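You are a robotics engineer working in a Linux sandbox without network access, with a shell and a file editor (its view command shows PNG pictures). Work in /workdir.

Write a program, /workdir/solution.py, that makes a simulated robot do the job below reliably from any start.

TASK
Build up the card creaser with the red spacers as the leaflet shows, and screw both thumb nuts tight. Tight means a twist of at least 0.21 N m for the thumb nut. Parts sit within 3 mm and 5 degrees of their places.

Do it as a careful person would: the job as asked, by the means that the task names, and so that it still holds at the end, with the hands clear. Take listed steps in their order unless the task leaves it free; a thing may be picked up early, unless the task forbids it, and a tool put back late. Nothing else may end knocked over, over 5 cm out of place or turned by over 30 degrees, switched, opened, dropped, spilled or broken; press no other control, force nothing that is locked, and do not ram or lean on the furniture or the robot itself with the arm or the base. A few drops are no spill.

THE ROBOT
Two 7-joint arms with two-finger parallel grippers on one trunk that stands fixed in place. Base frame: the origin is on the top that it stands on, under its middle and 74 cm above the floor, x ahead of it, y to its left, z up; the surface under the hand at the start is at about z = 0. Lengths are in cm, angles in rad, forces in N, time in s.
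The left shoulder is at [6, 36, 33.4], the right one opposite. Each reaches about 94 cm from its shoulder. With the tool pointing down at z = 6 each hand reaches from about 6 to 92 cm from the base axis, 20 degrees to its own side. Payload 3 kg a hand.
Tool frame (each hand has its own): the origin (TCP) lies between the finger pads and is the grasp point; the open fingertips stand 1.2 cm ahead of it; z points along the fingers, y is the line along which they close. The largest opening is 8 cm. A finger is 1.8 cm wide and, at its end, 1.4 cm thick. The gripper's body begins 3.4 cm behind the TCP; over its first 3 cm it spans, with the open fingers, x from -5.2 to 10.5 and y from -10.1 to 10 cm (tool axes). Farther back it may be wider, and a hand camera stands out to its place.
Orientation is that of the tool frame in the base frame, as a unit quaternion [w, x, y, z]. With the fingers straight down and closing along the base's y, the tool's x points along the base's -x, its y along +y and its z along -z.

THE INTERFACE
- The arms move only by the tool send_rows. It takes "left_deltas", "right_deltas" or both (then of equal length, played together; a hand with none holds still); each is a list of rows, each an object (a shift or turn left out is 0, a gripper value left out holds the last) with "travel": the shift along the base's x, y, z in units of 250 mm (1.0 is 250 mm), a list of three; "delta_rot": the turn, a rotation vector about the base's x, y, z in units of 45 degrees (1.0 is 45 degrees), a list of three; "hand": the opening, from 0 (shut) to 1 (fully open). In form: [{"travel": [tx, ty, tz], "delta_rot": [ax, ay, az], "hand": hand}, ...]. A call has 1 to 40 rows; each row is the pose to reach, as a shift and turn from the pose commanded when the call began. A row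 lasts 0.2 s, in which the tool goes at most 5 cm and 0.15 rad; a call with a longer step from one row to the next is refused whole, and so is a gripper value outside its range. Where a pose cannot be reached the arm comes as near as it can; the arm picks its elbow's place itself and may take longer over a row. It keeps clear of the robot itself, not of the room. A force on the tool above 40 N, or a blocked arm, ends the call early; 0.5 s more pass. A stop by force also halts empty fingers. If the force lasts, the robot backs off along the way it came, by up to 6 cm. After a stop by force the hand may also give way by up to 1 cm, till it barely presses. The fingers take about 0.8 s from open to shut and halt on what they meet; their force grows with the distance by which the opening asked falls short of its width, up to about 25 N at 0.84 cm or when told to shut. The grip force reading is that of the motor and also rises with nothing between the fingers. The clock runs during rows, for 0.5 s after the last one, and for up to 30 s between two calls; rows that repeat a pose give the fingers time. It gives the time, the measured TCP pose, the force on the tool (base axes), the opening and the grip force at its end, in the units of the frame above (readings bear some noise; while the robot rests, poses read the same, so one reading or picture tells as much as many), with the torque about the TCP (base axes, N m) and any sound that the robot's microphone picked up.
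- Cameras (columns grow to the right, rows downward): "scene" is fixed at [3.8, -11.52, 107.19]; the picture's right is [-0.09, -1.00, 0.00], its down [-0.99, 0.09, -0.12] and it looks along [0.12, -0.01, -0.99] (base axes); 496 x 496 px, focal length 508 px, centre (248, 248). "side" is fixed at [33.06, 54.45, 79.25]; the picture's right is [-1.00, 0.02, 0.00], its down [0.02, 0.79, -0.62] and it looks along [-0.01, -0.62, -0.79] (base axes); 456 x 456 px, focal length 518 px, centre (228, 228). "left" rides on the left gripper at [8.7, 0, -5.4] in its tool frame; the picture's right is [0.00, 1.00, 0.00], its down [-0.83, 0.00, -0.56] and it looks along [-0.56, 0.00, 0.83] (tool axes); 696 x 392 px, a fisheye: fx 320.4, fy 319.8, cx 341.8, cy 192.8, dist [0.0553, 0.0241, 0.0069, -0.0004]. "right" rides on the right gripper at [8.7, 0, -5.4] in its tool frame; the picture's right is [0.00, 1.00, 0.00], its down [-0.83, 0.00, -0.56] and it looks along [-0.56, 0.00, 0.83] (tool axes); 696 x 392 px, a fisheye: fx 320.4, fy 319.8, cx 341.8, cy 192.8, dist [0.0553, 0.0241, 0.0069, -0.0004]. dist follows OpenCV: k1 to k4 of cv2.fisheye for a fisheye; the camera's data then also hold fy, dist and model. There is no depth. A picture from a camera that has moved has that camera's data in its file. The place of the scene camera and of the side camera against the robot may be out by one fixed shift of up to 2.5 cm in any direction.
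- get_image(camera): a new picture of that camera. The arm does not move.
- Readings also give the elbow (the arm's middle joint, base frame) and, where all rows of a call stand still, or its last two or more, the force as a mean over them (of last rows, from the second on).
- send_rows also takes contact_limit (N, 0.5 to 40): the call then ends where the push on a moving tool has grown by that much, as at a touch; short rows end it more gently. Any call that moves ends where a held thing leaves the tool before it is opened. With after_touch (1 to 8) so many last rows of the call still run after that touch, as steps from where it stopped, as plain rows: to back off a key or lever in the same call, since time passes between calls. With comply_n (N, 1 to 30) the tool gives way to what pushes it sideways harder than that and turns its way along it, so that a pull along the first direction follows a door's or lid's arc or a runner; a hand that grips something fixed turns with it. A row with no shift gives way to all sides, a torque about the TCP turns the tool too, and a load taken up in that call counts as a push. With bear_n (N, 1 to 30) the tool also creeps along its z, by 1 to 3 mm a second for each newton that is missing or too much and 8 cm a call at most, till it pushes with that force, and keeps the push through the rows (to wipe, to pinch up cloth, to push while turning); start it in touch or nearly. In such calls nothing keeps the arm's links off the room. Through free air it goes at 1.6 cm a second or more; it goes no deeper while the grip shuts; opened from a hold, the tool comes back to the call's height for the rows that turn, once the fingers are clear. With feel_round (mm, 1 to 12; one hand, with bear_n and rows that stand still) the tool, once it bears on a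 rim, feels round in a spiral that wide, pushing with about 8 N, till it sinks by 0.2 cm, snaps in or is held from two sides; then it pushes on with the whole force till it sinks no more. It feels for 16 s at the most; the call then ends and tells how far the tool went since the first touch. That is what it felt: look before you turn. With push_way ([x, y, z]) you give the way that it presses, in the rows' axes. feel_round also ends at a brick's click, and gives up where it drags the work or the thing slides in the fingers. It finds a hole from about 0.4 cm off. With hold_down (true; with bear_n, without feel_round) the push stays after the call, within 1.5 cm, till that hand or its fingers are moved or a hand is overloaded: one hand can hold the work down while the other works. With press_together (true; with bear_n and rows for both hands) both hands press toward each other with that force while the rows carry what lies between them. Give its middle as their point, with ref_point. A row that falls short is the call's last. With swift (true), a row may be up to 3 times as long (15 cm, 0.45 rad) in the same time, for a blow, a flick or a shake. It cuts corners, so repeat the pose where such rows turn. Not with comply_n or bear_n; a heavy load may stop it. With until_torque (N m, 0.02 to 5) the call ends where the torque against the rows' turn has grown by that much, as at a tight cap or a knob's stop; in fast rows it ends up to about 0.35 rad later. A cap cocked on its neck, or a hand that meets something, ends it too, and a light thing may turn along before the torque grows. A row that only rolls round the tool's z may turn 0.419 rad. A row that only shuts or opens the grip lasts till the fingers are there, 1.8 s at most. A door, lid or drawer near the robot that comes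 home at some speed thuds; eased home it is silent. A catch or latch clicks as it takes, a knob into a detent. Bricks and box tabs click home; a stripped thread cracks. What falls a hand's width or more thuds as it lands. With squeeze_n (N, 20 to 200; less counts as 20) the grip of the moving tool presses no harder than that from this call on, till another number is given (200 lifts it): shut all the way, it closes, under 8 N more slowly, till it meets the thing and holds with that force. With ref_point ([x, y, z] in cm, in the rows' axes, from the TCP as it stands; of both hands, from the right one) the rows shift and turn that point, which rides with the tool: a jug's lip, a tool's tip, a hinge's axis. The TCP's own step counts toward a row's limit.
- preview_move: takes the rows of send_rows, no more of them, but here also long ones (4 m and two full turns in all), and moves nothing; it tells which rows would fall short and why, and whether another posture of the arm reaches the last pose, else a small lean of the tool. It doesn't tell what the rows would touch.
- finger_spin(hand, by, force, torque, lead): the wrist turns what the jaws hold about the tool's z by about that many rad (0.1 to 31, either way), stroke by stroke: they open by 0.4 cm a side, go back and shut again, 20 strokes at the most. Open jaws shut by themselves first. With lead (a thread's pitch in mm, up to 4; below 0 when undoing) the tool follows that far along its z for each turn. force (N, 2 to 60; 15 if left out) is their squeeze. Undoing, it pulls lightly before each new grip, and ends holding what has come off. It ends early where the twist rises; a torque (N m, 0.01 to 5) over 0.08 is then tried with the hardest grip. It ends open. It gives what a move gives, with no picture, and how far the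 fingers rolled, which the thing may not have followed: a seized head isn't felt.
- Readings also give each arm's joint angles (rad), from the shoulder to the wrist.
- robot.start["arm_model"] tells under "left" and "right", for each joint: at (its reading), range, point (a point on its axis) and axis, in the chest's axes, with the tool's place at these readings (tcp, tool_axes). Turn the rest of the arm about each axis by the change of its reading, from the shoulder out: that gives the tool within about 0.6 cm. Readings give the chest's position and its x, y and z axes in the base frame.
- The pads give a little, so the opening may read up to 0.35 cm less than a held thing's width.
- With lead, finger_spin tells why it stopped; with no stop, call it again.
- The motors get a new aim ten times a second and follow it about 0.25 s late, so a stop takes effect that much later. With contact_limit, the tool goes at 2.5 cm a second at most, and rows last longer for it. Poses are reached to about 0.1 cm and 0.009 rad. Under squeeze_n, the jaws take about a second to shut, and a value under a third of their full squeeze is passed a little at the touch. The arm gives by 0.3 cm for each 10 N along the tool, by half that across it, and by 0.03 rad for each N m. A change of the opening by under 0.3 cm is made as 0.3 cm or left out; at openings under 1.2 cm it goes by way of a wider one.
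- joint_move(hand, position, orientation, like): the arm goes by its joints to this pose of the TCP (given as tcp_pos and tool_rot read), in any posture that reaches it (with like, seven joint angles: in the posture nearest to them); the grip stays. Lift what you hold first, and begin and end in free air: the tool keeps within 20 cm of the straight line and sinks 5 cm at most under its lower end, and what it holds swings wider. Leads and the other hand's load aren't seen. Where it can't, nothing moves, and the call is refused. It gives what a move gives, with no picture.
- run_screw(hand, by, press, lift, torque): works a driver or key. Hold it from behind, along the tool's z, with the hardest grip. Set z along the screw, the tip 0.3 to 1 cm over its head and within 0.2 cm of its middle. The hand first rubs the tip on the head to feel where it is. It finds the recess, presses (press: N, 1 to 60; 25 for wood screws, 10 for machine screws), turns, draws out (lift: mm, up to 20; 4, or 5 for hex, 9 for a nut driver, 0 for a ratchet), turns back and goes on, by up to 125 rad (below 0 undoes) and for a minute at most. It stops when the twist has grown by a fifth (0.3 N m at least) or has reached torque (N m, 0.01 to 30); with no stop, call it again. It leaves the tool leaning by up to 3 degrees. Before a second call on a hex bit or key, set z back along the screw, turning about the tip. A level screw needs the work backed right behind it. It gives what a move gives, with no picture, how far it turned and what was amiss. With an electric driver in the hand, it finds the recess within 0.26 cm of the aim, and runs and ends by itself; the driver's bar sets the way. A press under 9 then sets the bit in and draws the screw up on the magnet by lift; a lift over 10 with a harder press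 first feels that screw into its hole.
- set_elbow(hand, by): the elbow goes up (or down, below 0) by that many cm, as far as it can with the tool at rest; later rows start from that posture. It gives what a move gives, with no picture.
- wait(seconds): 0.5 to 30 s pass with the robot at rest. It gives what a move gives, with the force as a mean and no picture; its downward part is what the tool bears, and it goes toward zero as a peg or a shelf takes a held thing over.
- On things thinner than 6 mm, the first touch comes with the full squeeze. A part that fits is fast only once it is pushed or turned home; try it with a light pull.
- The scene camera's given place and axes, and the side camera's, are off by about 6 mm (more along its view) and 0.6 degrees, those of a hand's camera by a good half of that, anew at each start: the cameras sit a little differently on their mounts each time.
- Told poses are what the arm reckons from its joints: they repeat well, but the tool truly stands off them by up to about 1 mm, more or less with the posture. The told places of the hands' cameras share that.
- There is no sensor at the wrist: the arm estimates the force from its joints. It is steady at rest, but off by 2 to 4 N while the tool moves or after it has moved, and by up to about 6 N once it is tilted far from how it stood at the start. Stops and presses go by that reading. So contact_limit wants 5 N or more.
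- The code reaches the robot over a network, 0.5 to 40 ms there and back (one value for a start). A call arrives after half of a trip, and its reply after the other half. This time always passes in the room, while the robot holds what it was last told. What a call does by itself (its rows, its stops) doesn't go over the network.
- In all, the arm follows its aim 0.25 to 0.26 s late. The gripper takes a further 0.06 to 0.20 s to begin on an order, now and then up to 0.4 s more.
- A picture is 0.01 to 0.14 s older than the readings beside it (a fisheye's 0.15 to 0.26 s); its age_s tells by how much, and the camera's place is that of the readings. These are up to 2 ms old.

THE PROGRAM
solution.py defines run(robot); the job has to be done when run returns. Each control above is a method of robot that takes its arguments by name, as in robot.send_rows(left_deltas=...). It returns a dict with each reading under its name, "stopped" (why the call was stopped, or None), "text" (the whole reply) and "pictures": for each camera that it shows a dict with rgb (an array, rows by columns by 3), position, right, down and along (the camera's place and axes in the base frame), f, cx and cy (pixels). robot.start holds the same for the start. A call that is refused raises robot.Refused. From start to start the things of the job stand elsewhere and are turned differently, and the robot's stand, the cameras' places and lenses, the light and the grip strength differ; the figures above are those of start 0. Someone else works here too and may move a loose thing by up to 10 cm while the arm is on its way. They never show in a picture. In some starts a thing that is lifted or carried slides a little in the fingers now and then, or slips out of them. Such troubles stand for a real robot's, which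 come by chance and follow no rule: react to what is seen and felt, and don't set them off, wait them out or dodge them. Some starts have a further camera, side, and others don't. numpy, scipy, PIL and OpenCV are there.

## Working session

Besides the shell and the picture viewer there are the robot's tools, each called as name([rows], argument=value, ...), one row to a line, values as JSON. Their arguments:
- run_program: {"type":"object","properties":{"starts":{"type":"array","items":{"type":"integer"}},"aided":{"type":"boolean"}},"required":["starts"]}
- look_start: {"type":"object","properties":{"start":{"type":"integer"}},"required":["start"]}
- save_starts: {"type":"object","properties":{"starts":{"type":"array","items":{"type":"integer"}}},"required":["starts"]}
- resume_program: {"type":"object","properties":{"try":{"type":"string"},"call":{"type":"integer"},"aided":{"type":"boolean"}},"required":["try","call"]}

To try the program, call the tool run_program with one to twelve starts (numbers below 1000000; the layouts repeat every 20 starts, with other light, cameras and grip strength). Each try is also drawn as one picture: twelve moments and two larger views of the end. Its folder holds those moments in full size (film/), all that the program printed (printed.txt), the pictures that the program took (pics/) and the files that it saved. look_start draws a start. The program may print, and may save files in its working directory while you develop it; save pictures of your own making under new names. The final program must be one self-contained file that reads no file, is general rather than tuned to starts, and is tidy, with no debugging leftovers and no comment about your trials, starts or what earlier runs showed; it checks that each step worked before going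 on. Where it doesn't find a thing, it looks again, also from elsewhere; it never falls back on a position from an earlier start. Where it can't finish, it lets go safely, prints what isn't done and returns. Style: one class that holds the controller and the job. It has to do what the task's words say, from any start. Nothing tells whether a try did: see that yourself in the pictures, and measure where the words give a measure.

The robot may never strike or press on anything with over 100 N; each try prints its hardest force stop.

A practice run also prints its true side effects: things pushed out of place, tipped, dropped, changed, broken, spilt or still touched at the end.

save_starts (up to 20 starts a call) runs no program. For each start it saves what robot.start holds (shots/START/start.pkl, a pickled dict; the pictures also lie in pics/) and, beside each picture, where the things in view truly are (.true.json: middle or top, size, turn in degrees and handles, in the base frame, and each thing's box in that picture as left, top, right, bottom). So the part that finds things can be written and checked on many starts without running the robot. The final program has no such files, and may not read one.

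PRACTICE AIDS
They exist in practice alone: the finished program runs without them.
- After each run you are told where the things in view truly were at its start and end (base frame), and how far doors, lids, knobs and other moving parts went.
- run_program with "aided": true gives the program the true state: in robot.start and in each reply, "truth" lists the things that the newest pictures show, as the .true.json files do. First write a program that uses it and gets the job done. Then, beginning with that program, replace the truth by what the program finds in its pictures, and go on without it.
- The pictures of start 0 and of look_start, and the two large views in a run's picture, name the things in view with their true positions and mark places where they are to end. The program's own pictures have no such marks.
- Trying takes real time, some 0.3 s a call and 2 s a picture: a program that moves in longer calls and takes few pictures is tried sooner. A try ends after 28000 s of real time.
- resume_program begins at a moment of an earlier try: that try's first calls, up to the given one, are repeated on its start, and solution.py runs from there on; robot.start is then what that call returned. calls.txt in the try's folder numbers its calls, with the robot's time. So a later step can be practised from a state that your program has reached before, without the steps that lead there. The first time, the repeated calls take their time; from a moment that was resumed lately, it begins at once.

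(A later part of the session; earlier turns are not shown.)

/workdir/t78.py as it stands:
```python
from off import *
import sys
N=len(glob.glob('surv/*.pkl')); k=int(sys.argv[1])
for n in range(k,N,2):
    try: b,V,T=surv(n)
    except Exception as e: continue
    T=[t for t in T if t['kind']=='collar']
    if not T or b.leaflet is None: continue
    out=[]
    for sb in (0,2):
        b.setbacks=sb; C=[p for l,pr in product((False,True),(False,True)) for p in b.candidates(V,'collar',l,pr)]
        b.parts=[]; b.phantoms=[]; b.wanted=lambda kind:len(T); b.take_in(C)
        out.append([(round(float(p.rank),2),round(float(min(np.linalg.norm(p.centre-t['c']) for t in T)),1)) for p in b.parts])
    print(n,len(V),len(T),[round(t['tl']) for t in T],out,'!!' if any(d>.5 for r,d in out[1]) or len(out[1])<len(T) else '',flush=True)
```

View /workdir/runs/075_start305/film.png

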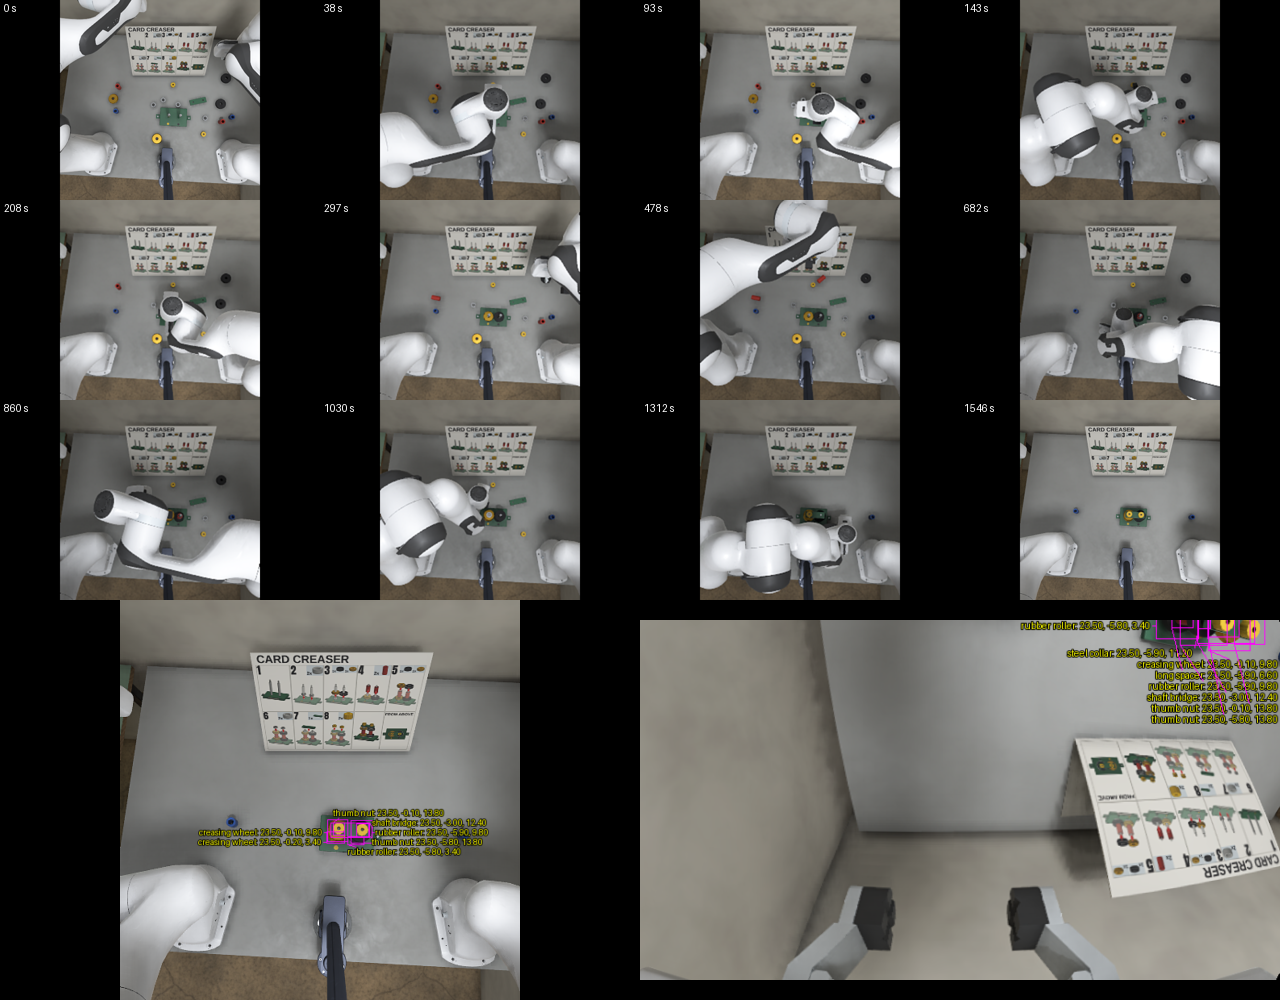

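run_program(starts=[310,312,313,314,315,316,317,318,319,330,333,336])

```text
start 310: the program ran to its end; ended at 1201 s after 677 calls; force stops 0; side effects: none; picture: runs/076_start310/film.png
truly, at the start (base frame, cm): steel collar middle [22.3, -12.7, 0.6], turned 174.0 degrees; creasing wheel middle [16.5, 21.4, 0.8], turned 153.0 degrees; long spacer middle [23.7, 32.7, 2.4], turned 28.0 degrees; creasing wheel middle [39.1, 33.5, 0.8], turned 155.0 degrees; steel collar middle [31.5, 38.3, 0.6], turned 176.0 degrees; steel collar middle [35.5, -4.8, 0.6], turned -46.0 degrees; rubber roller middle [13.3, -7.0, 0.8], turned 34.0 degrees; long spacer middle [14.9, 11.1, 2.4], turned 165.0 degrees; rubber roller middle [31.2, -12.8, 0.8], turned -105.0 degrees; steel collar middle [40.7, -8.2, 0.6], turned -101.0 degrees; shaft bridge middle [36.7, 8.9, 0.5], turned -11.0 degrees; thumb nut middle [34.4, 2.9, 0.9], turned -88.0 degrees; thumb nut middle [26.9, -19.8, 0.9], turned -120.0 degrees; creaser leaflet middle [58.5, 13.0, 13.3], turned -87.0 degrees
truly, at the end (base frame, cm): steel collar middle [23.5, 4.2, 2.0], turned -170.0 degrees; creasing wheel middle [23.5, 9.8, 3.4], turned 93.0 degrees; long spacer middle [23.5, 4.1, 6.6], turned 13.0 degrees; creasing wheel middle [23.5, 9.8, 9.8], turned 140.0 degrees; steel collar middle [23.5, 4.1, 11.2], turned 161.0 degrees; steel collar middle [23.5, 9.9, 2.0], turned -33.0 degrees; rubber roller middle [23.5, 4.1, 9.8], turned -86.0 degrees; long spacer middle [23.5, 9.9, 6.6], turned 135.0 degrees; rubber roller middle [23.5, 4.1, 3.4], turned -105.0 degrees; steel collar middle [23.5, 9.9, 11.2], turned -72.0 degrees; shaft bridge middle [23.5, 7.0, 12.4], turned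 -90.0 degrees; thumb nut middle [23.5, 4.2, 13.8], turned -118.0 degrees; thumb nut middle [23.5, 9.8, 13.8], turned 178.0 degrees
Setback: the nut slipped out of the fingers.
The creaser is built and both nuts are tight.

start 312: the program ran to its end; ended at 1047 s after 566 calls; force stops 0; side effects: none; picture: runs/076_start312/film.png
truly, at the start (base frame, cm): steel collar middle [20.4, 13.6, 0.6], turned -108.0 degrees; creasing wheel middle [45.2, 28.6, 0.8], turned 157.0 degrees; long spacer middle [34.1, 37.7, 2.4], turned -20.0 degrees; creasing wheel middle [28.5, 17.9, 0.8], turned 143.0 degrees; steel collar middle [39.8, 8.3, 0.6], turned 57.0 degrees; steel collar middle [19.3, -38.4, 0.6], turned 30.0 degrees; rubber roller middle [31.4, -16.3, 0.8], turned -139.0 degrees; long spacer middle [31.1, -26.8, 2.4], turned -49.0 degrees; rubber roller middle [20.6, -22.7, 0.8], turned 123.0 degrees; steel collar middle [31.5, -4.6, 0.6], turned 155.0 degrees; shaft bridge middle [40.5, -0.6, 0.5], turned -76.0 degrees; thumb nut middle [11.9, 3.1, 0.9], turned -150.0 degrees; thumb nut middle [16.7, -11.1, 0.9], turned 98.0 degrees; creaser leaflet middle [58.7, -2.5, 13.3], turned -90.0 degrees
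truly, at the end (base frame, cm): steel collar middle [23.5, -5.9, 2.0], turned -128.0 degrees; creasing wheel middle [23.5, -0.1, 9.8], turned 111.0 degrees; long spacer middle [23.5, -5.9, 6.6], turned -34.0 degrees; creasing wheel middle [23.5, -0.2, 3.4], turned 133.0 degrees; steel collar middle [23.5, -0.2, 11.2], turned 12.0 degrees; steel collar middle [23.5, -5.9, 11.2], turned -127.0 degrees; rubber roller middle [23.5, -5.8, 3.4], turned -123.0 degrees; long spacer middle [23.5, -0.2, 6.6], turned -35.0 degrees; rubber roller middle [23.5, -5.8, 9.8], turned 138.0 degrees; steel collar middle [23.5, -0.1, 2.0], turned -134.0 degrees; shaft bridge middle [23.5, -2.9, 12.4], turned -90.0 degrees; thumb nut middle [23.5, -5.8, 13.8], turned 166.0 degrees; thumb nut middle [23.5, -0.1, 13.8], turned 106.0 degrees
The creaser is built and both nuts are tight.

start 313: the program ran to its end; ended at 1340 s after 774 calls; force stops 0; side effects: none; picture: runs/076_start313/film.png
truly, at the start (base frame, cm): steel collar middle [12.0, 12.5, 0.6], turned -158.0 degrees; creasing wheel middle [40.6, 28.5, 0.8], turned 156.0 degrees; long spacer middle [15.9, 29.7, 2.4], turned -74.0 degrees; creasing wheel middle [32.6, 45.0, 0.8], turned -46.0 degrees; steel collar middle [26.9, 26.7, 0.6], turned 81.0 degrees; steel collar middle [17.3, -30.0, 0.6], turned 140.0 degrees; rubber roller middle [35.8, 15.7, 0.8], turned 153.0 degrees; long spacer middle [23.0, -20.0, 2.4], turned -11.0 degrees; rubber roller middle [42.0, -11.8, 0.8], turned 137.0 degrees; steel collar middle [8.2, -15.2, 0.6], turned -95.0 degrees; shaft bridge middle [31.4, 0.4, 0.5], turned -105.0 degrees; thumb nut middle [42.6, -0.6, 0.9], turned 144.0 degrees; thumb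 nut middle [12.7, -3.3, 0.9], turned -162.0 degrees; short spacer middle [25.0, 39.0, 1.6], turned -90.0 degrees; creaser leaflet middle [57.0, 17.5, 13.3], turned -87.0 degrees; short spacer middle [25.0, -25.0, 1.6], turned -90.0 degrees
truly, at the end (base frame, cm): steel collar middle [23.5, 9.9, 2.0], turned 107.0 degrees; creasing wheel middle [23.5, 9.8, 3.4], turned -130.0 degrees; long spacer middle [23.5, 4.1, 6.6], turned 106.0 degrees; creasing wheel middle [23.5, 9.9, 9.8], turned 179.0 degrees; steel collar middle [23.5, 9.9, 11.2], turned 109.0 degrees; steel collar middle [23.5, 4.2, 11.2], turned -112.0 degrees; rubber roller middle [23.5, 4.1, 3.4], turned 170.0 degrees; long spacer middle [23.5, 9.8, 6.6], turned 18.0 degrees; rubber roller middle [23.5, 4.2, 9.8], turned 136.0 degrees; steel collar middle [23.5, 4.2, 2.0], turned -98.0 degrees; shaft bridge middle [23.5, 7.0, 12.4], turned -90.0 degrees; thumb nut middle [23.5, 9.9, 13.8], turned 111.0 degrees; thumb nut middle [23.5, 4.2, 13.8], turned -45.0 degrees
Setback: the collar is no longer where it was.
The creaser is built and both nuts are tight.

start 314: the program ran to its end; ended at 1349 s after 756 calls; force stops 0; side effects: none; picture: runs/076_start314/film.png
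truly, at the start (base frame, cm): steel collar middle [21.3, -26.9, 0.6], turned 158.0 degrees; creasing wheel middle [24.3, 4.5, 0.8], turned -173.0 degrees; long spacer middle [43.0, 11.3, 2.4], turned 13.0 degrees; creasing wheel middle [31.2, 27.9, 0.8], turned -84.0 degrees; steel collar middle [33.8, -37.0, 0.6], turned 173.0 degrees; steel collar middle [12.2, -21.1, 0.6], turned 70.0 degrees; rubber roller middle [24.2, -34.9, 0.8], turned 44.0 degrees; long spacer middle [35.9, -29.6, 2.4], turned -125.0 degrees; rubber roller middle [36.2, -6.6, 0.8], turned 119.0 degrees; steel collar middle [4.6, -15.5, 0.6], turned -50.0 degrees; shaft bridge middle [33.8, -45.0, 0.5], turned -133.0 degrees; thumb nut middle [29.6, 15.0, 0.9], turned 92.0 degrees; thumb nut middle [11.7, -5.2, 0.9], turned -159.0 degrees; creaser leaflet middle [57.8, -13.7, 13.3], turned -92.0 degrees; short spacer middle [25.0, -45.0, 1.6], turned -90.0 degrees
truly, at the end (base frame, cm): steel collar middle [23.5, -10.2, 11.2], turned 9.0 degrees; creasing wheel middle [23.5, -10.2, 3.4], turned -173.0 degrees; long spacer middle [23.5, -15.8, 6.6], turned -2.0 degrees; creasing wheel middle [23.5, -10.1, 9.8], turned -134.0 degrees; steel collar middle [23.5, -15.8, 2.0], turned 24.0 degrees; steel collar middle [23.5, -10.2, 2.0], turned 12.0 degrees; rubber roller middle [23.5, -15.8, 9.8], turned 88.0 degrees; long spacer middle [23.5, -10.1, 6.6], turned -107.0 degrees; rubber roller middle [23.5, -15.8, 3.4], turned 135.0 degrees; steel collar middle [23.5, -15.8, 11.2], turned 75.0 degrees; shaft bridge middle [23.4, -13.0, 12.4], turned -90.0 degrees; thumb nut middle [23.5, -10.2, 13.8], turned -27.0 degrees; thumb nut middle [23.5, -15.9, 13.8], turned 5.0 degrees
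Setback: the collar is not between the fingers.
The creaser is built and both nuts are tight.

start 315: the program ran to its end; ended at 1157 s after 635 calls; force stops 0; side effects: none; picture: runs/076_start315/film.png
truly, at the start (base frame, cm): steel collar middle [32.5, -13.2, 0.6], turned 74.0 degrees; creasing wheel middle [20.1, 39.2, 0.8], turned -106.0 degrees; long spacer middle [15.5, 21.0, 2.4], turned 144.0 degrees; creasing wheel middle [31.7, 34.0, 0.8], turned 111.0 degrees; steel collar middle [43.4, -6.0, 0.6], turned -71.0 degrees; steel collar middle [35.0, -5.0, 0.6], turned -62.0 degrees; rubber roller middle [11.8, -18.5, 0.8], turned -30.0 degrees; long spacer middle [26.4, -28.0, 2.4], turned 52.0 degrees; rubber roller middle [42.0, -28.9, 0.8], turned 104.0 degrees; steel collar middle [26.5, -22.0, 0.6], turned -175.0 degrees; shaft bridge middle [13.6, 2.7, 0.5], turned 65.0 degrees; thumb nut middle [31.3, 7.8, 0.9], turned 178.0 degrees; thumb nut middle [36.0, 3.1, 0.9], turned -165.0 degrees; creaser leaflet middle [58.6, -11.1, 13.3], turned -87.0 degrees; short spacer middle [25.0, -35.0, 1.6], turned -90.0 degrees
truly, at the end (base frame, cm): steel collar middle [23.5, -5.9, 2.0], turned 75.0 degrees; creasing wheel middle [23.5, -0.1, 9.8], turned -166.0 degrees; long spacer middle [23.5, -0.2, 6.6], turned 113.0 degrees; creasing wheel middle [23.5, -0.1, 3.4], turned 54.0 degrees; steel collar middle [23.5, -0.1, 11.2], turned 5.0 degrees; steel collar middle [23.5, -0.2, 2.0], turned -90.0 degrees; rubber roller middle [23.5, -5.8, 9.8], turned -75.0 degrees; long spacer middle [23.5, -5.8, 6.6], turned 51.0 degrees; rubber roller middle [23.5, -5.8, 3.4], turned 45.0 degrees; steel collar middle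 [23.5, -5.9, 11.2], turned -161.0 degrees; shaft bridge middle [23.4, -3.0, 12.4], turned -90.0 degrees; thumb nut middle [23.5, -0.2, 13.8], turned 88.0 degrees; thumb nut middle [23.5, -5.9, 13.8], turned 133.0 degrees
Setback: the wheel is not between the fingers.
The creaser is built and both nuts are tight.

start 316: the program ran to its end; ended at 1171 s after 606 calls; force stops 0; side effects: none; picture: runs/076_start316/film.png
truly, at the start (base frame, cm): steel collar middle [11.4, 22.4, 0.6], turned -65.0 degrees; creasing wheel middle [40.7, 17.9, 0.8], turned -73.0 degrees; long spacer middle [20.4, 26.4, 2.4], turned -163.0 degrees; creasing wheel middle [31.3, 22.0, 0.8], turned -84.0 degrees; steel collar middle [41.6, -14.0, 0.6], turned 32.0 degrees; steel collar middle [39.4, -6.7, 0.6], turned -105.0 degrees; rubber roller middle [25.2, -21.4, 0.8], turned -138.0 degrees; long spacer middle [32.3, -26.1, 2.4], turned 89.0 degrees; rubber roller middle [12.6, -4.3, 0.8], turned -56.0 degrees; steel collar middle [27.2, 10.3, 0.6], turned 153.0 degrees; shaft bridge middle [8.6, -12.3, 0.5], turned 10.0 degrees; thumb nut middle [35.9, -13.9, 0.9], turned 34.0 degrees; thumb nut middle [34.0, -19.4, 0.9], turned 98.0 degrees; creaser leaflet middle [57.9, 1.6, 13.3], turned -96.0 degrees; short spacer middle [25.0, 29.0, 1.6], turned -90.0 degrees
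truly, at the end (base frame, cm): steel collar middle [23.5, -5.8, 11.2], turned -19.0 degrees; creasing wheel middle [23.5, -0.1, 9.8], turned -118.0 degrees; long spacer middle [23.5, -5.8, 6.6], turned 61.0 degrees; creasing wheel middle [23.5, -0.2, 3.4], turned -100.0 degrees; steel collar middle [23.5, -0.1, 11.2], turned 107.0 degrees; steel collar middle [23.5, -5.9, 2.0], turned -45.0 degrees; rubber roller middle [23.5, -5.9, 9.8], turned -123.0 degrees; long spacer middle [23.5, -0.2, 6.6], turned 106.0 degrees; rubber roller middle [23.5, -5.8, 3.4], turned 17.0 degrees; steel collar middle [23.5, -0.1, 2.0], turned 143.0 degrees; shaft bridge middle [23.5, -3.0, 12.4], turned -90.0 degrees; thumb nut middle [23.5, -0.1, 13.8], turned -56.0 degrees; thumb nut middle [23.5, -5.8, 13.8], turned 23.0 degrees
Setback: the collar is not between the fingers.
The creaser is built and both nuts are tight.

start 317: the program ran to its end; ended at 1250 s after 661 calls; force stops 0; side effects: none; picture: runs/076_start317/film.png
truly, at the start (base frame, cm): steel collar middle [29.7, 9.7, 0.6], turned -66.0 degrees; creasing wheel middle [11.9, -10.0, 0.8], turned 84.0 degrees; long spacer middle [20.6, 14.6, 2.4], turned 45.0 degrees; creasing wheel middle [34.6, 18.5, 0.8], turned 124.0 degrees; steel collar middle [31.6, -15.2, 0.6], turned -82.0 degrees; steel collar middle [36.2, -24.1, 0.6], turned 118.0 degrees; rubber roller middle [35.1, -46.8, 0.8], turned 178.0 degrees; long spacer middle [41.1, -18.2, 2.4], turned -58.0 degrees; rubber roller middle [34.3, 1.6, 0.8], turned 150.0 degrees; steel collar middle [37.3, 11.1, 0.6], turned -91.0 degrees; shaft bridge middle [8.1, 10.3, 0.5], turned 104.0 degrees; thumb nut middle [41.8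, -12.2, 0.9], turned -120.0 degrees; thumb nut middle [3.5, -10.7, 0.9], turned 110.0 degrees; creaser leaflet middle [56.4, -5.1, 13.3], turned -91.0 degrees
truly, at the end (base frame, cm): steel collar middle [23.5, -0.1, 2.0], turned -72.0 degrees; creasing wheel middle [23.5, -0.1, 9.8], turned 11.0 degrees; long spacer middle [23.5, -0.1, 6.6], turned 31.0 degrees; creasing wheel middle [23.5, -0.1, 3.4], turned 123.0 degrees; steel collar middle [23.5, -5.8, 11.2], turned 134.0 degrees; rubber roller middle [23.5, -5.8, 9.8], turned -77.0 degrees; long spacer middle [23.5, -5.8, 6.6], turned 1.0 degrees; rubber roller middle [23.5, -5.9, 3.4], turned -135.0 degrees; steel collar middle [23.5, -0.1, 11.2], turned -87.0 degrees; shaft bridge middle [23.5, -3.0, 12.4], turned -90.0 degrees; thumb nut middle [23.5, -0.2, 13.8], turned -144.0 degrees; thumb nut middle [23.5, -5.8, 13.8], turned -154.0 degrees
Setback: the roller is no longer where it was.
Setback: the collar slipped out of the fingers.
The creaser is built and both nuts are tight.

start 318: the program ran to its end; ended at 1248 s after 687 calls; force stops 0; side effects: none; picture: runs/076_start318/film.png
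truly, at the start (base frame, cm): steel collar middle [29.2, 10.2, 0.6], turned -13.0 degrees; creasing wheel middle [10.0, 12.8, 0.8], turned 152.0 degrees; long spacer middle [35.5, 16.0, 2.4], turned 167.0 degrees; creasing wheel middle [44.8, 20.8, 0.8], turned 169.0 degrees; steel collar middle [38.9, -30.2, 0.6], turned -73.0 degrees; steel collar middle [12.6, 4.1, 0.6], turned -179.0 degrees; rubber roller middle [37.9, -18.6, 0.8], turned -123.0 degrees; long spacer middle [14.5, -23.5, 2.4], turned -128.0 degrees; rubber roller middle [26.1, -27.6, 0.8], turned 75.0 degrees; steel collar middle [3.1, -19.0, 0.6], turned 75.0 degrees; shaft bridge middle [31.3, -5.4, 0.5], turned 113.0 degrees; thumb nut middle [42.7, 0.3, 0.9], turned 7.0 degrees; thumb nut middle [10.3, -12.5, 0.9], turned 155.0 degrees; creaser leaflet middle [58.3, -6.3, 13.3], turned -88.0 degrees; short spacer middle [25.0, -45.0, 1.6], turned -90.0 degrees
truly, at the end (base frame, cm): steel collar middle [23.5, -10.2, 2.0], turned -15.0 degrees; creasing wheel middle [23.5, -10.2, 9.8], turned 32.0 degrees; long spacer middle [23.5, -10.1, 6.6], turned 152.0 degrees; creasing wheel middle [23.5, -10.2, 3.4], turned 110.0 degrees; steel collar middle [23.5, -15.9, 2.0], turned -57.0 degrees; steel collar middle [23.5, -10.2, 11.2], turned 135.0 degrees; rubber roller middle [23.5, -15.8, 3.4], turned -123.0 degrees; long spacer middle [23.5, -15.9, 6.6], turned -166.0 degrees; rubber roller middle [23.5, -15.8, 9.8], turned 30.0 degrees; steel collar middle [23.5, -15.8, 11.2], turned -60.0 degrees; shaft bridge middle [23.4, -13.0, 12.4], turned 90.0 degrees; thumb nut middle [23.5, -10.2, 13.8], turned -165.0 degrees; thumb nut middle [23.5, -15.9, 13.8], turned -12.0 degrees
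Setback: the collar slipped out of the fingers.
The creaser is built and both nuts are tight.

start 319: the program ran to its end; ended at 1263 s after 689 calls; force stops 0; side effects: none; picture: runs/076_start319/film.png
truly, at the start (base frame, cm): creasing wheel middle [13.9, 8.7, 0.8], turned 133.0 degrees; long spacer middle [20.4, 39.0, 2.4], turned -86.0 degrees; creasing wheel middle [31.0, 36.2, 0.8], turned -5.0 degrees; steel collar middle [30.1, 22.9, 0.6], turned -4.0 degrees; steel collar middle [36.8, -16.6, 0.6], turned -99.0 degrees; rubber roller middle [14.5, -13.2, 0.8], turned 90.0 degrees; long spacer middle [28.9, -32.1, 2.4], turned 105.0 degrees; rubber roller middle [40.6, -34.8, 0.8], turned 148.0 degrees; steel collar middle [32.0, -2.0, 0.6], turned -76.0 degrees; shaft bridge middle [36.5, 9.6, 0.5], turned 21.0 degrees; thumb nut middle [37.2, -22.1, 0.9], turned -84.0 degrees; thumb nut middle [13.7, -0.8, 0.9], turned 74.0 degrees; creaser leaflet middle [57.4, -1.0, 13.3], turned -89.0 degrees; short spacer middle [25.0, 39.0, 1.6], turned -90.0 degrees
truly, at the end (base frame, cm): steel collar middle [23.5, 4.1, 11.2], turned -57.0 degrees; creasing wheel middle [23.5, 9.8, 9.8], turned -40.0 degrees; long spacer middle [23.5, 4.2, 6.6], turned 34.0 degrees; creasing wheel middle [23.5, 9.8, 3.4], turned -19.0 degrees; steel collar middle [23.5, 4.1, 2.0], turned -19.0 degrees; steel collar middle [23.5, 9.8, 11.2], turned -69.0 degrees; rubber roller middle [23.5, 4.1, 3.4], turned 123.0 degrees; long spacer middle [23.5, 9.8, 6.6], turned 180.0 degrees; rubber roller middle [23.5, 4.1, 9.8], turned -157.0 degrees; steel collar middle [23.5, 9.8, 2.0], turned -127.0 degrees; shaft bridge middle [23.6, 7.0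, 12.4], turned -90.0 degrees; thumb nut middle [23.5, 9.8, 13.8], turned -144.0 degrees; thumb nut middle [23.5, 4.1, 13.8], turned -66.0 degrees
Setback: the collar slipped out of the fingers.
The creaser is built and both nuts are tight.

start 330: the program ran to its end; ended at 1319 s after 684 calls; force stops 0; side effects: none; picture: runs/076_start330/film.png
truly, at the start (base frame, cm): steel collar middle [22.3, -12.7, 0.6], turned 174.0 degrees; creasing wheel middle [16.5, 21.4, 0.8], turned 153.0 degrees; long spacer middle [23.7, 32.7, 2.4], turned 28.0 degrees; creasing wheel middle [39.1, 33.5, 0.8], turned 155.0 degrees; steel collar middle [31.5, 38.3, 0.6], turned 176.0 degrees; steel collar middle [35.5, -4.8, 0.6], turned -46.0 degrees; rubber roller middle [13.3, -7.0, 0.8], turned 34.0 degrees; long spacer middle [14.9, 11.1, 2.4], turned 165.0 degrees; rubber roller middle [31.2, -12.8, 0.8], turned -105.0 degrees; steel collar middle [40.7, -8.2, 0.6], turned -101.0 degrees; shaft bridge middle [36.7, 8.9, 0.5], turned -11.0 degrees; thumb nut middle [34.4, 2.9, 0.9], turned -88.0 degrees; thumb nut middle [26.9, -19.8, 0.9], turned -120.0 degrees; creaser leaflet middle [58.5, 13.0, 13.3], turned -87.0 degrees; short spacer middle [25.0, -25.0, 1.6], turned -90.0 degrees
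truly, at the end (base frame, cm): steel collar middle [23.5, 4.1, 2.0], turned -170.0 degrees; creasing wheel middle [23.5, 9.9, 3.4], turned 90.0 degrees; long spacer middle [23.5, 4.2, 6.6], turned 16.0 degrees; creasing wheel middle [23.5, 9.9, 9.8], turned 139.0 degrees; steel collar middle [23.5, 4.1, 11.2], turned 105.0 degrees; steel collar middle [23.5, 9.9, 2.0], turned -30.0 degrees; rubber roller middle [23.5, 4.2, 9.8], turned -85.0 degrees; long spacer middle [23.5, 9.8, 6.6], turned 123.0 degrees; rubber roller middle [23.5, 4.2, 3.4], turned -106.0 degrees; steel collar middle [23.5, 9.9, 11.2], turned -71.0 degrees; shaft bridge middle [23.4, 6.9, 12.4], turned -90.0 degrees; thumb nut middle [23.5, 9.8, 13.8], turned 93.0 degrees; thumb nut middle [23.5, 4.1, 13.8], turned 164.0 degrees
Setback: the spacer slipped out of the fingers.
Setback: the collar slipped out of the fingers.
The creaser is built and both nuts are tight.

start 333: the program ran to its end; ended at 1478 s after 844 calls; force stops 0; side effects: none; picture: runs/076_start333/film.png
truly, at the start (base frame, cm): steel collar middle [12.0, 12.5, 0.6], turned -158.0 degrees; creasing wheel middle [40.6, 28.5, 0.8], turned 156.0 degrees; long spacer middle [15.9, 29.7, 2.4], turned -74.0 degrees; creasing wheel middle [32.6, 45.0, 0.8], turned -46.0 degrees; steel collar middle [26.9, 26.7, 0.6], turned 81.0 degrees; steel collar middle [17.3, -30.0, 0.6], turned 140.0 degrees; rubber roller middle [35.8, 15.7, 0.8], turned 153.0 degrees; long spacer middle [23.0, -20.0, 2.4], turned -11.0 degrees; rubber roller middle [42.0, -11.8, 0.8], turned 137.0 degrees; steel collar middle [8.2, -15.2, 0.6], turned -95.0 degrees; shaft bridge middle [31.4, 0.4, 0.5], turned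 -105.0 degrees; thumb nut middle [42.6, -0.6, 0.9], turned 144.0 degrees; thumb nut middle [12.7, -3.3, 0.9], turned -162.0 degrees; short spacer middle [25.0, 39.0, 1.6], turned -90.0 degrees; creaser leaflet middle [57.0, 17.5, 13.3], turned -87.0 degrees
truly, at the end (base frame, cm): steel collar middle [23.5, 9.9, 2.0], turned 84.0 degrees; creasing wheel middle [23.5, 9.8, 3.4], turned -131.0 degrees; long spacer middle [23.5, 4.1, 6.6], turned 105.0 degrees; creasing wheel middle [23.5, 9.9, 9.8], turned 179.0 degrees; steel collar middle [23.5, 9.8, 11.2], turned 125.0 degrees; steel collar middle [23.5, 4.1, 11.2], turned 135.0 degrees; rubber roller middle [23.5, 4.1, 3.4], turned 168.0 degrees; long spacer middle [23.5, 9.8, 6.6], turned 16.0 degrees; rubber roller middle [23.5, 4.2, 9.8], turned 135.0 degrees; steel collar middle [23.5, 4.1, 2.0], turned 170.0 degrees; shaft bridge middle [23.5, 7.0, 12.4], turned -90.0 degrees; thumb nut middle [23.5, 9.8, 13.8], turned 107.0 degrees; thumb nut middle [23.5, 4.1, 13.8], turned -54.0 degrees
Setback: the collar is not between the fingers.
Setback: the collar slipped out of the fingers.
The creaser is built and both nuts are tight.

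start 336: the program ran to its end; ended at 2335 s after 1160 calls; force stops 0; side effects: none; picture: runs/076_start336/film.png
truly, at the start (base frame, cm): steel collar middle [11.4, 22.4, 0.6], turned -65.0 degrees; creasing wheel middle [40.7, 17.9, 0.8], turned -73.0 degrees; long spacer middle [20.4, 26.4, 2.4], turned -163.0 degrees; creasing wheel middle [31.3, 22.0, 0.8], turned -84.0 degrees; steel collar middle [41.6, -14.0, 0.6], turned 32.0 degrees; steel collar middle [39.4, -6.7, 0.6], turned -105.0 degrees; rubber roller middle [25.2, -21.4, 0.8], turned -138.0 degrees; long spacer middle [32.3, -26.1, 2.4], turned 89.0 degrees; rubber roller middle [12.6, -4.3, 0.8], turned -56.0 degrees; steel collar middle [27.2, 10.3, 0.6], turned 153.0 degrees; shaft bridge middle [8.6, -12.3, 0.5], turned 10.0 degrees; thumb nut middle [35.9, -13.9, 0.9], turned 34.0 degrees; thumb nut middle [34.0, -19.4, 0.9], turned 98.0 degrees; creaser leaflet middle [57.9, 1.6, 13.3], turned -96.0 degrees
truly, at the end (base frame, cm): steel collar middle [23.5, -5.8, 11.2], turned -119.0 degrees; creasing wheel middle [23.5, -0.1, 3.4], turned -118.0 degrees; long spacer middle [23.5, -5.8, 6.6], turned 152.0 degrees; creasing wheel middle [23.5, -0.1, 9.8], turned -113.0 degrees; steel collar middle [23.5, -0.1, 11.2], turned 107.0 degrees; steel collar middle [23.5, -5.8, 2.0], turned -45.0 degrees; rubber roller middle [23.5, -5.8, 9.8], turned -124.0 degrees; long spacer middle [23.5, -0.1, 6.6], turned 103.0 degrees; rubber roller middle [23.5, -5.8, 3.4], turned 16.0 degrees; steel collar middle [23.5, -0.1, 2.0], turned 137.0 degrees; shaft bridge middle [23.4, -3.1, 12.4], turned -90.0 degrees; thumb nut middle [23.5, -0.2, 13.8], turned -54.0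 degrees; thumb nut middle [23.5, -5.9, 13.8], turned 18.0 degrees
Setback: the wheel is not between the fingers.
Setback: the spacer slipped out of the fingers.
Setback: the spacer slipped out of the fingers.
Setback: a spacer was hemmed in and had to be pushed.
Setback: a spacer was hemmed in and had to be pushed.
Setback: a spacer was hemmed in and had to be pushed.
Setback: a spacer was hemmed in and had to be pushed.
Setback: a spacer was hemmed in and had to be pushed.
Setback: a spacer was hemmed in and had to be pushed.
Setback: a spacer was hemmed in and had to be pushed.
Setback: the collar slipped out of the fingers.
The creaser is built and both nuts are tight.
```

View /workdir/runs/076_start336/film.png

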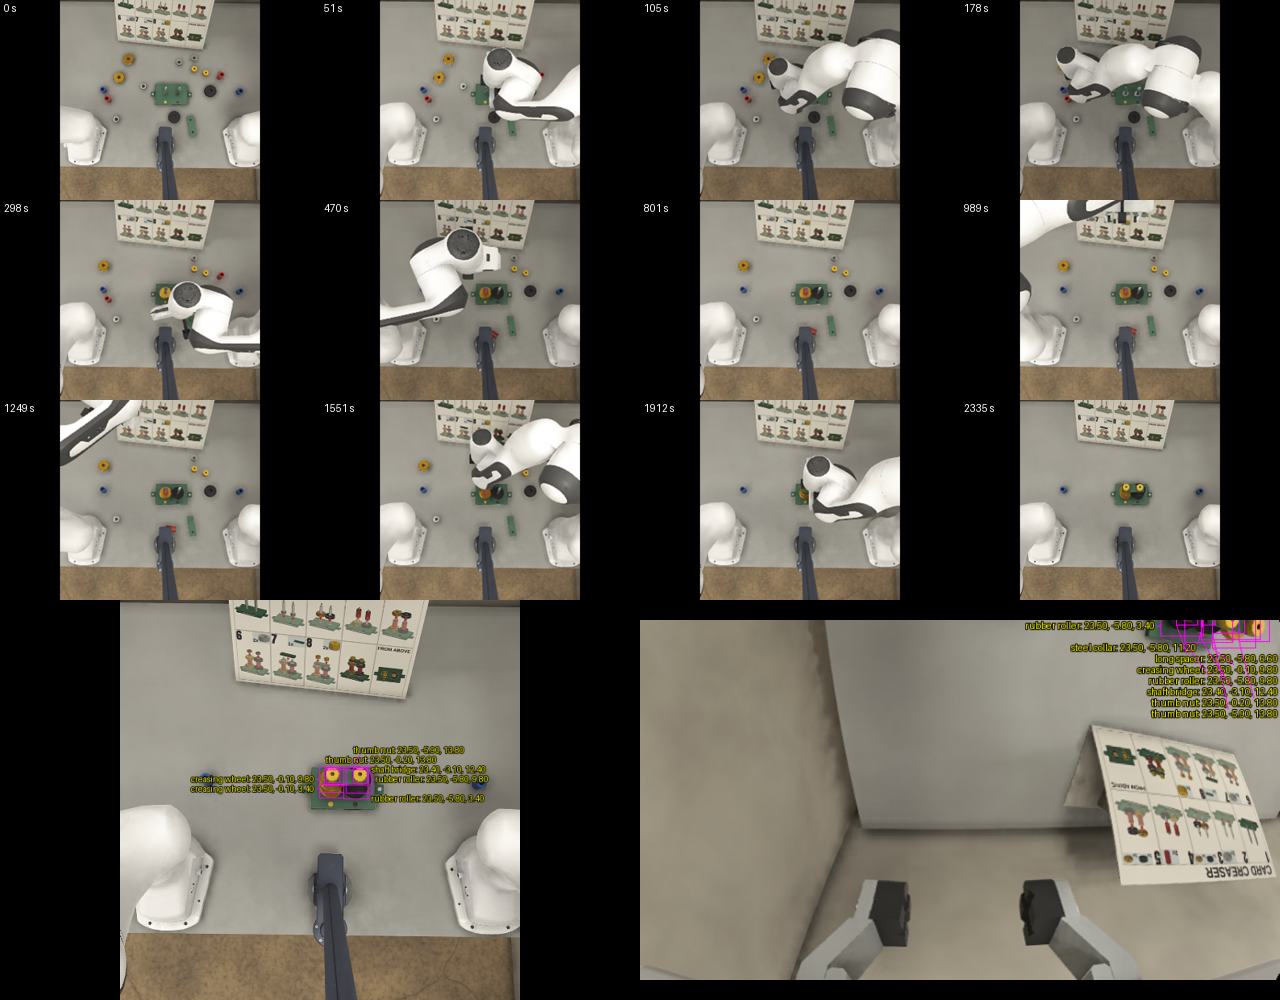

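```bash
cd /workdir && pkill -f t78.py; cmp solution.py final8.py && cmp solution.py runs/076_start336/solution.py && cmp solution.py runs/075_start300/solution.py && echo identical; cat runs/07[56]_*/printed.txt | sed -E 's/the (collar|wheel|roller|spacer|nut|bridge)/the X/' | sort | uniq -c; echo tries with slips: $(grep -l slipped runs/07[56]_*/printed.txt | wc -l); grep -nE 'open\(|pickle|truth|import |start [0-9]|TODO|debug' solution.py; grep -n 'print(' solution.py; cat r0.txt r1.txt | sort -n | awk '$1>16' | cut -c1-220
```

```text
identical
      7 Setback: a spacer was hemmed in and had to be pushed.
      1 Setback: the X does not go on its shaft.
      3 Setback: the X is no longer where it was.
      9 Setback: the X is not between the fingers.
     25 Setback: the X slipped out of the fingers.
     24 The creaser is built and both nuts are tight.
tries with slips: 13
5:from collections import namedtuple
6:from contextlib import suppress
7:from itertools import islice, product
8:from types import SimpleNamespace as Record
10:import cv2
11:import numpy as np
12:from scipy.optimize import least_squares
13:from scipy.spatial.transform import Rotation
1567:                print(f"Setback: {setback}.")
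1572:            print("Not done:", ", ".join(undone) or "anything")
1574:            print("The creaser is built and both nuts are tight.")
17 12 2 [0, 0] [[(0.83, 0.1), (0.78, 0.2)], [(0.83, 0.1), (0.78, 0.2)]] 
18 12 2 [0, 0] [[(0.83, 0.1), (0.82, 0.2)], [(0.83, 0.1), (0.82, 0.2)]] 
19 12 2 [0, 0] [[(0.81, 0.1), (0.75, 0.2)], [(0.81, 0.1), (0.75, 0.2)]] 
20 12 2 [0, 0] [[(0.81, 0.1), (0.4, 15.6)], [(0.81, 0.1), (0.4, 15.6)]] !!
21 12 2 [0, 0] [[(0.81, 0.1), (0.43, 36.2)], [(0.81, 0.1), (0.53, 14.9)]] !!
22 12 2 [0, 0] [[(0.82, 0.1), (0.64, 0.2)], [(0.82, 0.1), (0.64, 0.2)]] 
23 12 1 [0] [[(0.75, 0.1)], [(0.75, 0.1)]] 
24 6 6 [0, 90, 0, 0, 90, 0] [[(0.81, 0.0), (0.76, 0.0), (0.73, 0.1), (0.7, 0.1), (0.39, 29.1)], [(0.81, 0.0), (0.76, 0.0), (0.73, 0.1), (0.7, 0.1), (0.5, 4.2), (0.39, 29.1)]] !!
25 6 5 [0, 0, 0, 0, 0] [[(0.89, 0.1), (0.79, 0.1), (0.79, 0.0), (0.78, 0.1), (0.57, 3.0)], [(0.89, 0.1), (0.79, 0.1), (0.79, 0.0), (0.78, 0.1), (0.57, 3.0)]] !!
26 6 4 [0, 0, 0, 0] [[(0.86, 0.1), (0.78, 0.1), (0.78, 0.1), (0.74, 0.0)], [(0.86, 0.1), (0.78, 0.1), (0.78, 0.1), (0.74, 0.0)]] 
27 6 6 [0, 0, 0, 0, 0, 0] [[(0.91, 0.1), (0.83, 0.0), (0.74, 0.2), (0.45, 18.6), (0.45, 30.3)], [(0.91, 0.1), (0.83, 0.0), (0.74, 0.2), (0.59, 3.3), (0.45, 18.6), (0.45, 30.3)]] !!
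28 6 3 [0, 0, 0] [[(0.86, 0.1), (0.83, 0.1), (0.82, 0.1)], [(0.86, 0.1), (0.83, 0.1), (0.82, 0.1)]] 
29 12 2 [0, 0] [[(0.8, 0.1), (0.42, 33.3)], [(0.8, 0.1), (0.45, 20.3)]] !!
30 12 2 [0, 0] [[(0.82, 0.1), (0.35, 18.6)], [(0.82, 0.1), (0.53, 11.9)]] !!
31 12 2 [0, 0] [[(0.81, 0.1), (0.42, 48.4)], [(0.81, 0.1), (0.53, 24.0)]] !!
32 12 2 [0, 0] [[(0.82, 0.1), (0.39, 33.2)], [(0.82, 0.1), (0.51, 23.4)]] !!
33 6 6 [0, 0, 0, 0, 0, 0] [[(0.94, 0.0), (0.88, 0.1), (0.86, 0.1), (0.77, 0.0), (0.61, 10.4), (0.56, 1.6)], [(0.94, 0.0), (0.88, 0.1), (0.86, 0.1), (0.77, 0.0), (0.62, 6.7), (0.61, 10.4)]] !!
34 6 5 [0, 0, 0, 0, 0] [[(0.9, 0.1), (0.86, 0.1), (0.81, 0.0), (0.61, 19.0), (0.45, 35.2)], [(0.9, 0.1), (0.86, 0.1), (0.81, 0.0), (0.61, 19.0), (0.45, 35.2)]] !!
35 6 3 [0, 0, 0] [[(0.89, 0.1), (0.88, 0.1), (0.83, 0.0)], [(0.89, 0.1), (0.88, 0.1), (0.83, 0.0)]] 
36 6 2 [0, 0] [[(0.88, 0.1), (0.86, 0.1)], [(0.88, 0.1), (0.86, 0.1)]] 
37 6 2 [0, 0] [[(0.86, 0.1), (0.86, 0.1)], [(0.86, 0.1), (0.86, 0.1)]] 
39 6 4 [0, 0, 0, 90] [[(0.86, 0.1), (0.82, 0.0), (0.81, 0.1), (0.61, 0.1)], [(0.86, 0.1), (0.82, 0.0), (0.81, 0.1), (0.61, 0.1)]] 
40 6 3 [0, 0, 90] [[(0.85, 0.0), (0.79, 0.1), (0.56, 0.1)], [(0.85, 0.0), (0.79, 0.1), (0.56, 0.1)]] 
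41 12 2 [0, 90] [[(0.85, 0.0), (0.66, 0.1)], [(0.85, 0.0), (0.66, 0.1)]] 
42 12 2 [0, 90] [[(0.86, 0.0), (0.68, 0.0)], [(0.86, 0.0), (0.68, 0.0)]] 
43 12 2 [0, 90] [[(0.67, 0.0), (0.38, 37.1)], [(0.67, 0.0), (0.52, 18.5)]] !!
45 6 1 [90] [[(0.76, 0.1)], [(0.76, 0.1)]] 
46 12 1 [90] [[(0.76, 0.1)], [(0.76, 0.1)]] 
47 12 4 [0, 0, 0, 90] [[(0.9, 0.0), (0.83, 0.0), (0.83, 0.1), (0.8, 0.1)], [(0.9, 0.0), (0.83, 0.0), (0.83, 0.1), (0.8, 0.1)]] 
48 6 3 [0, 0, 90] [[(0.88, 0.1), (0.83, 0.0), (0.79, 0.1)], [(0.88, 0.1), (0.83, 0.0), (0.79, 0.1)]] 
49 12 2 [0, 90] [[(0.85, 0.0), (0.78, 0.1)], [(0.85, 0.0), (0.78, 0.1)]] 
```

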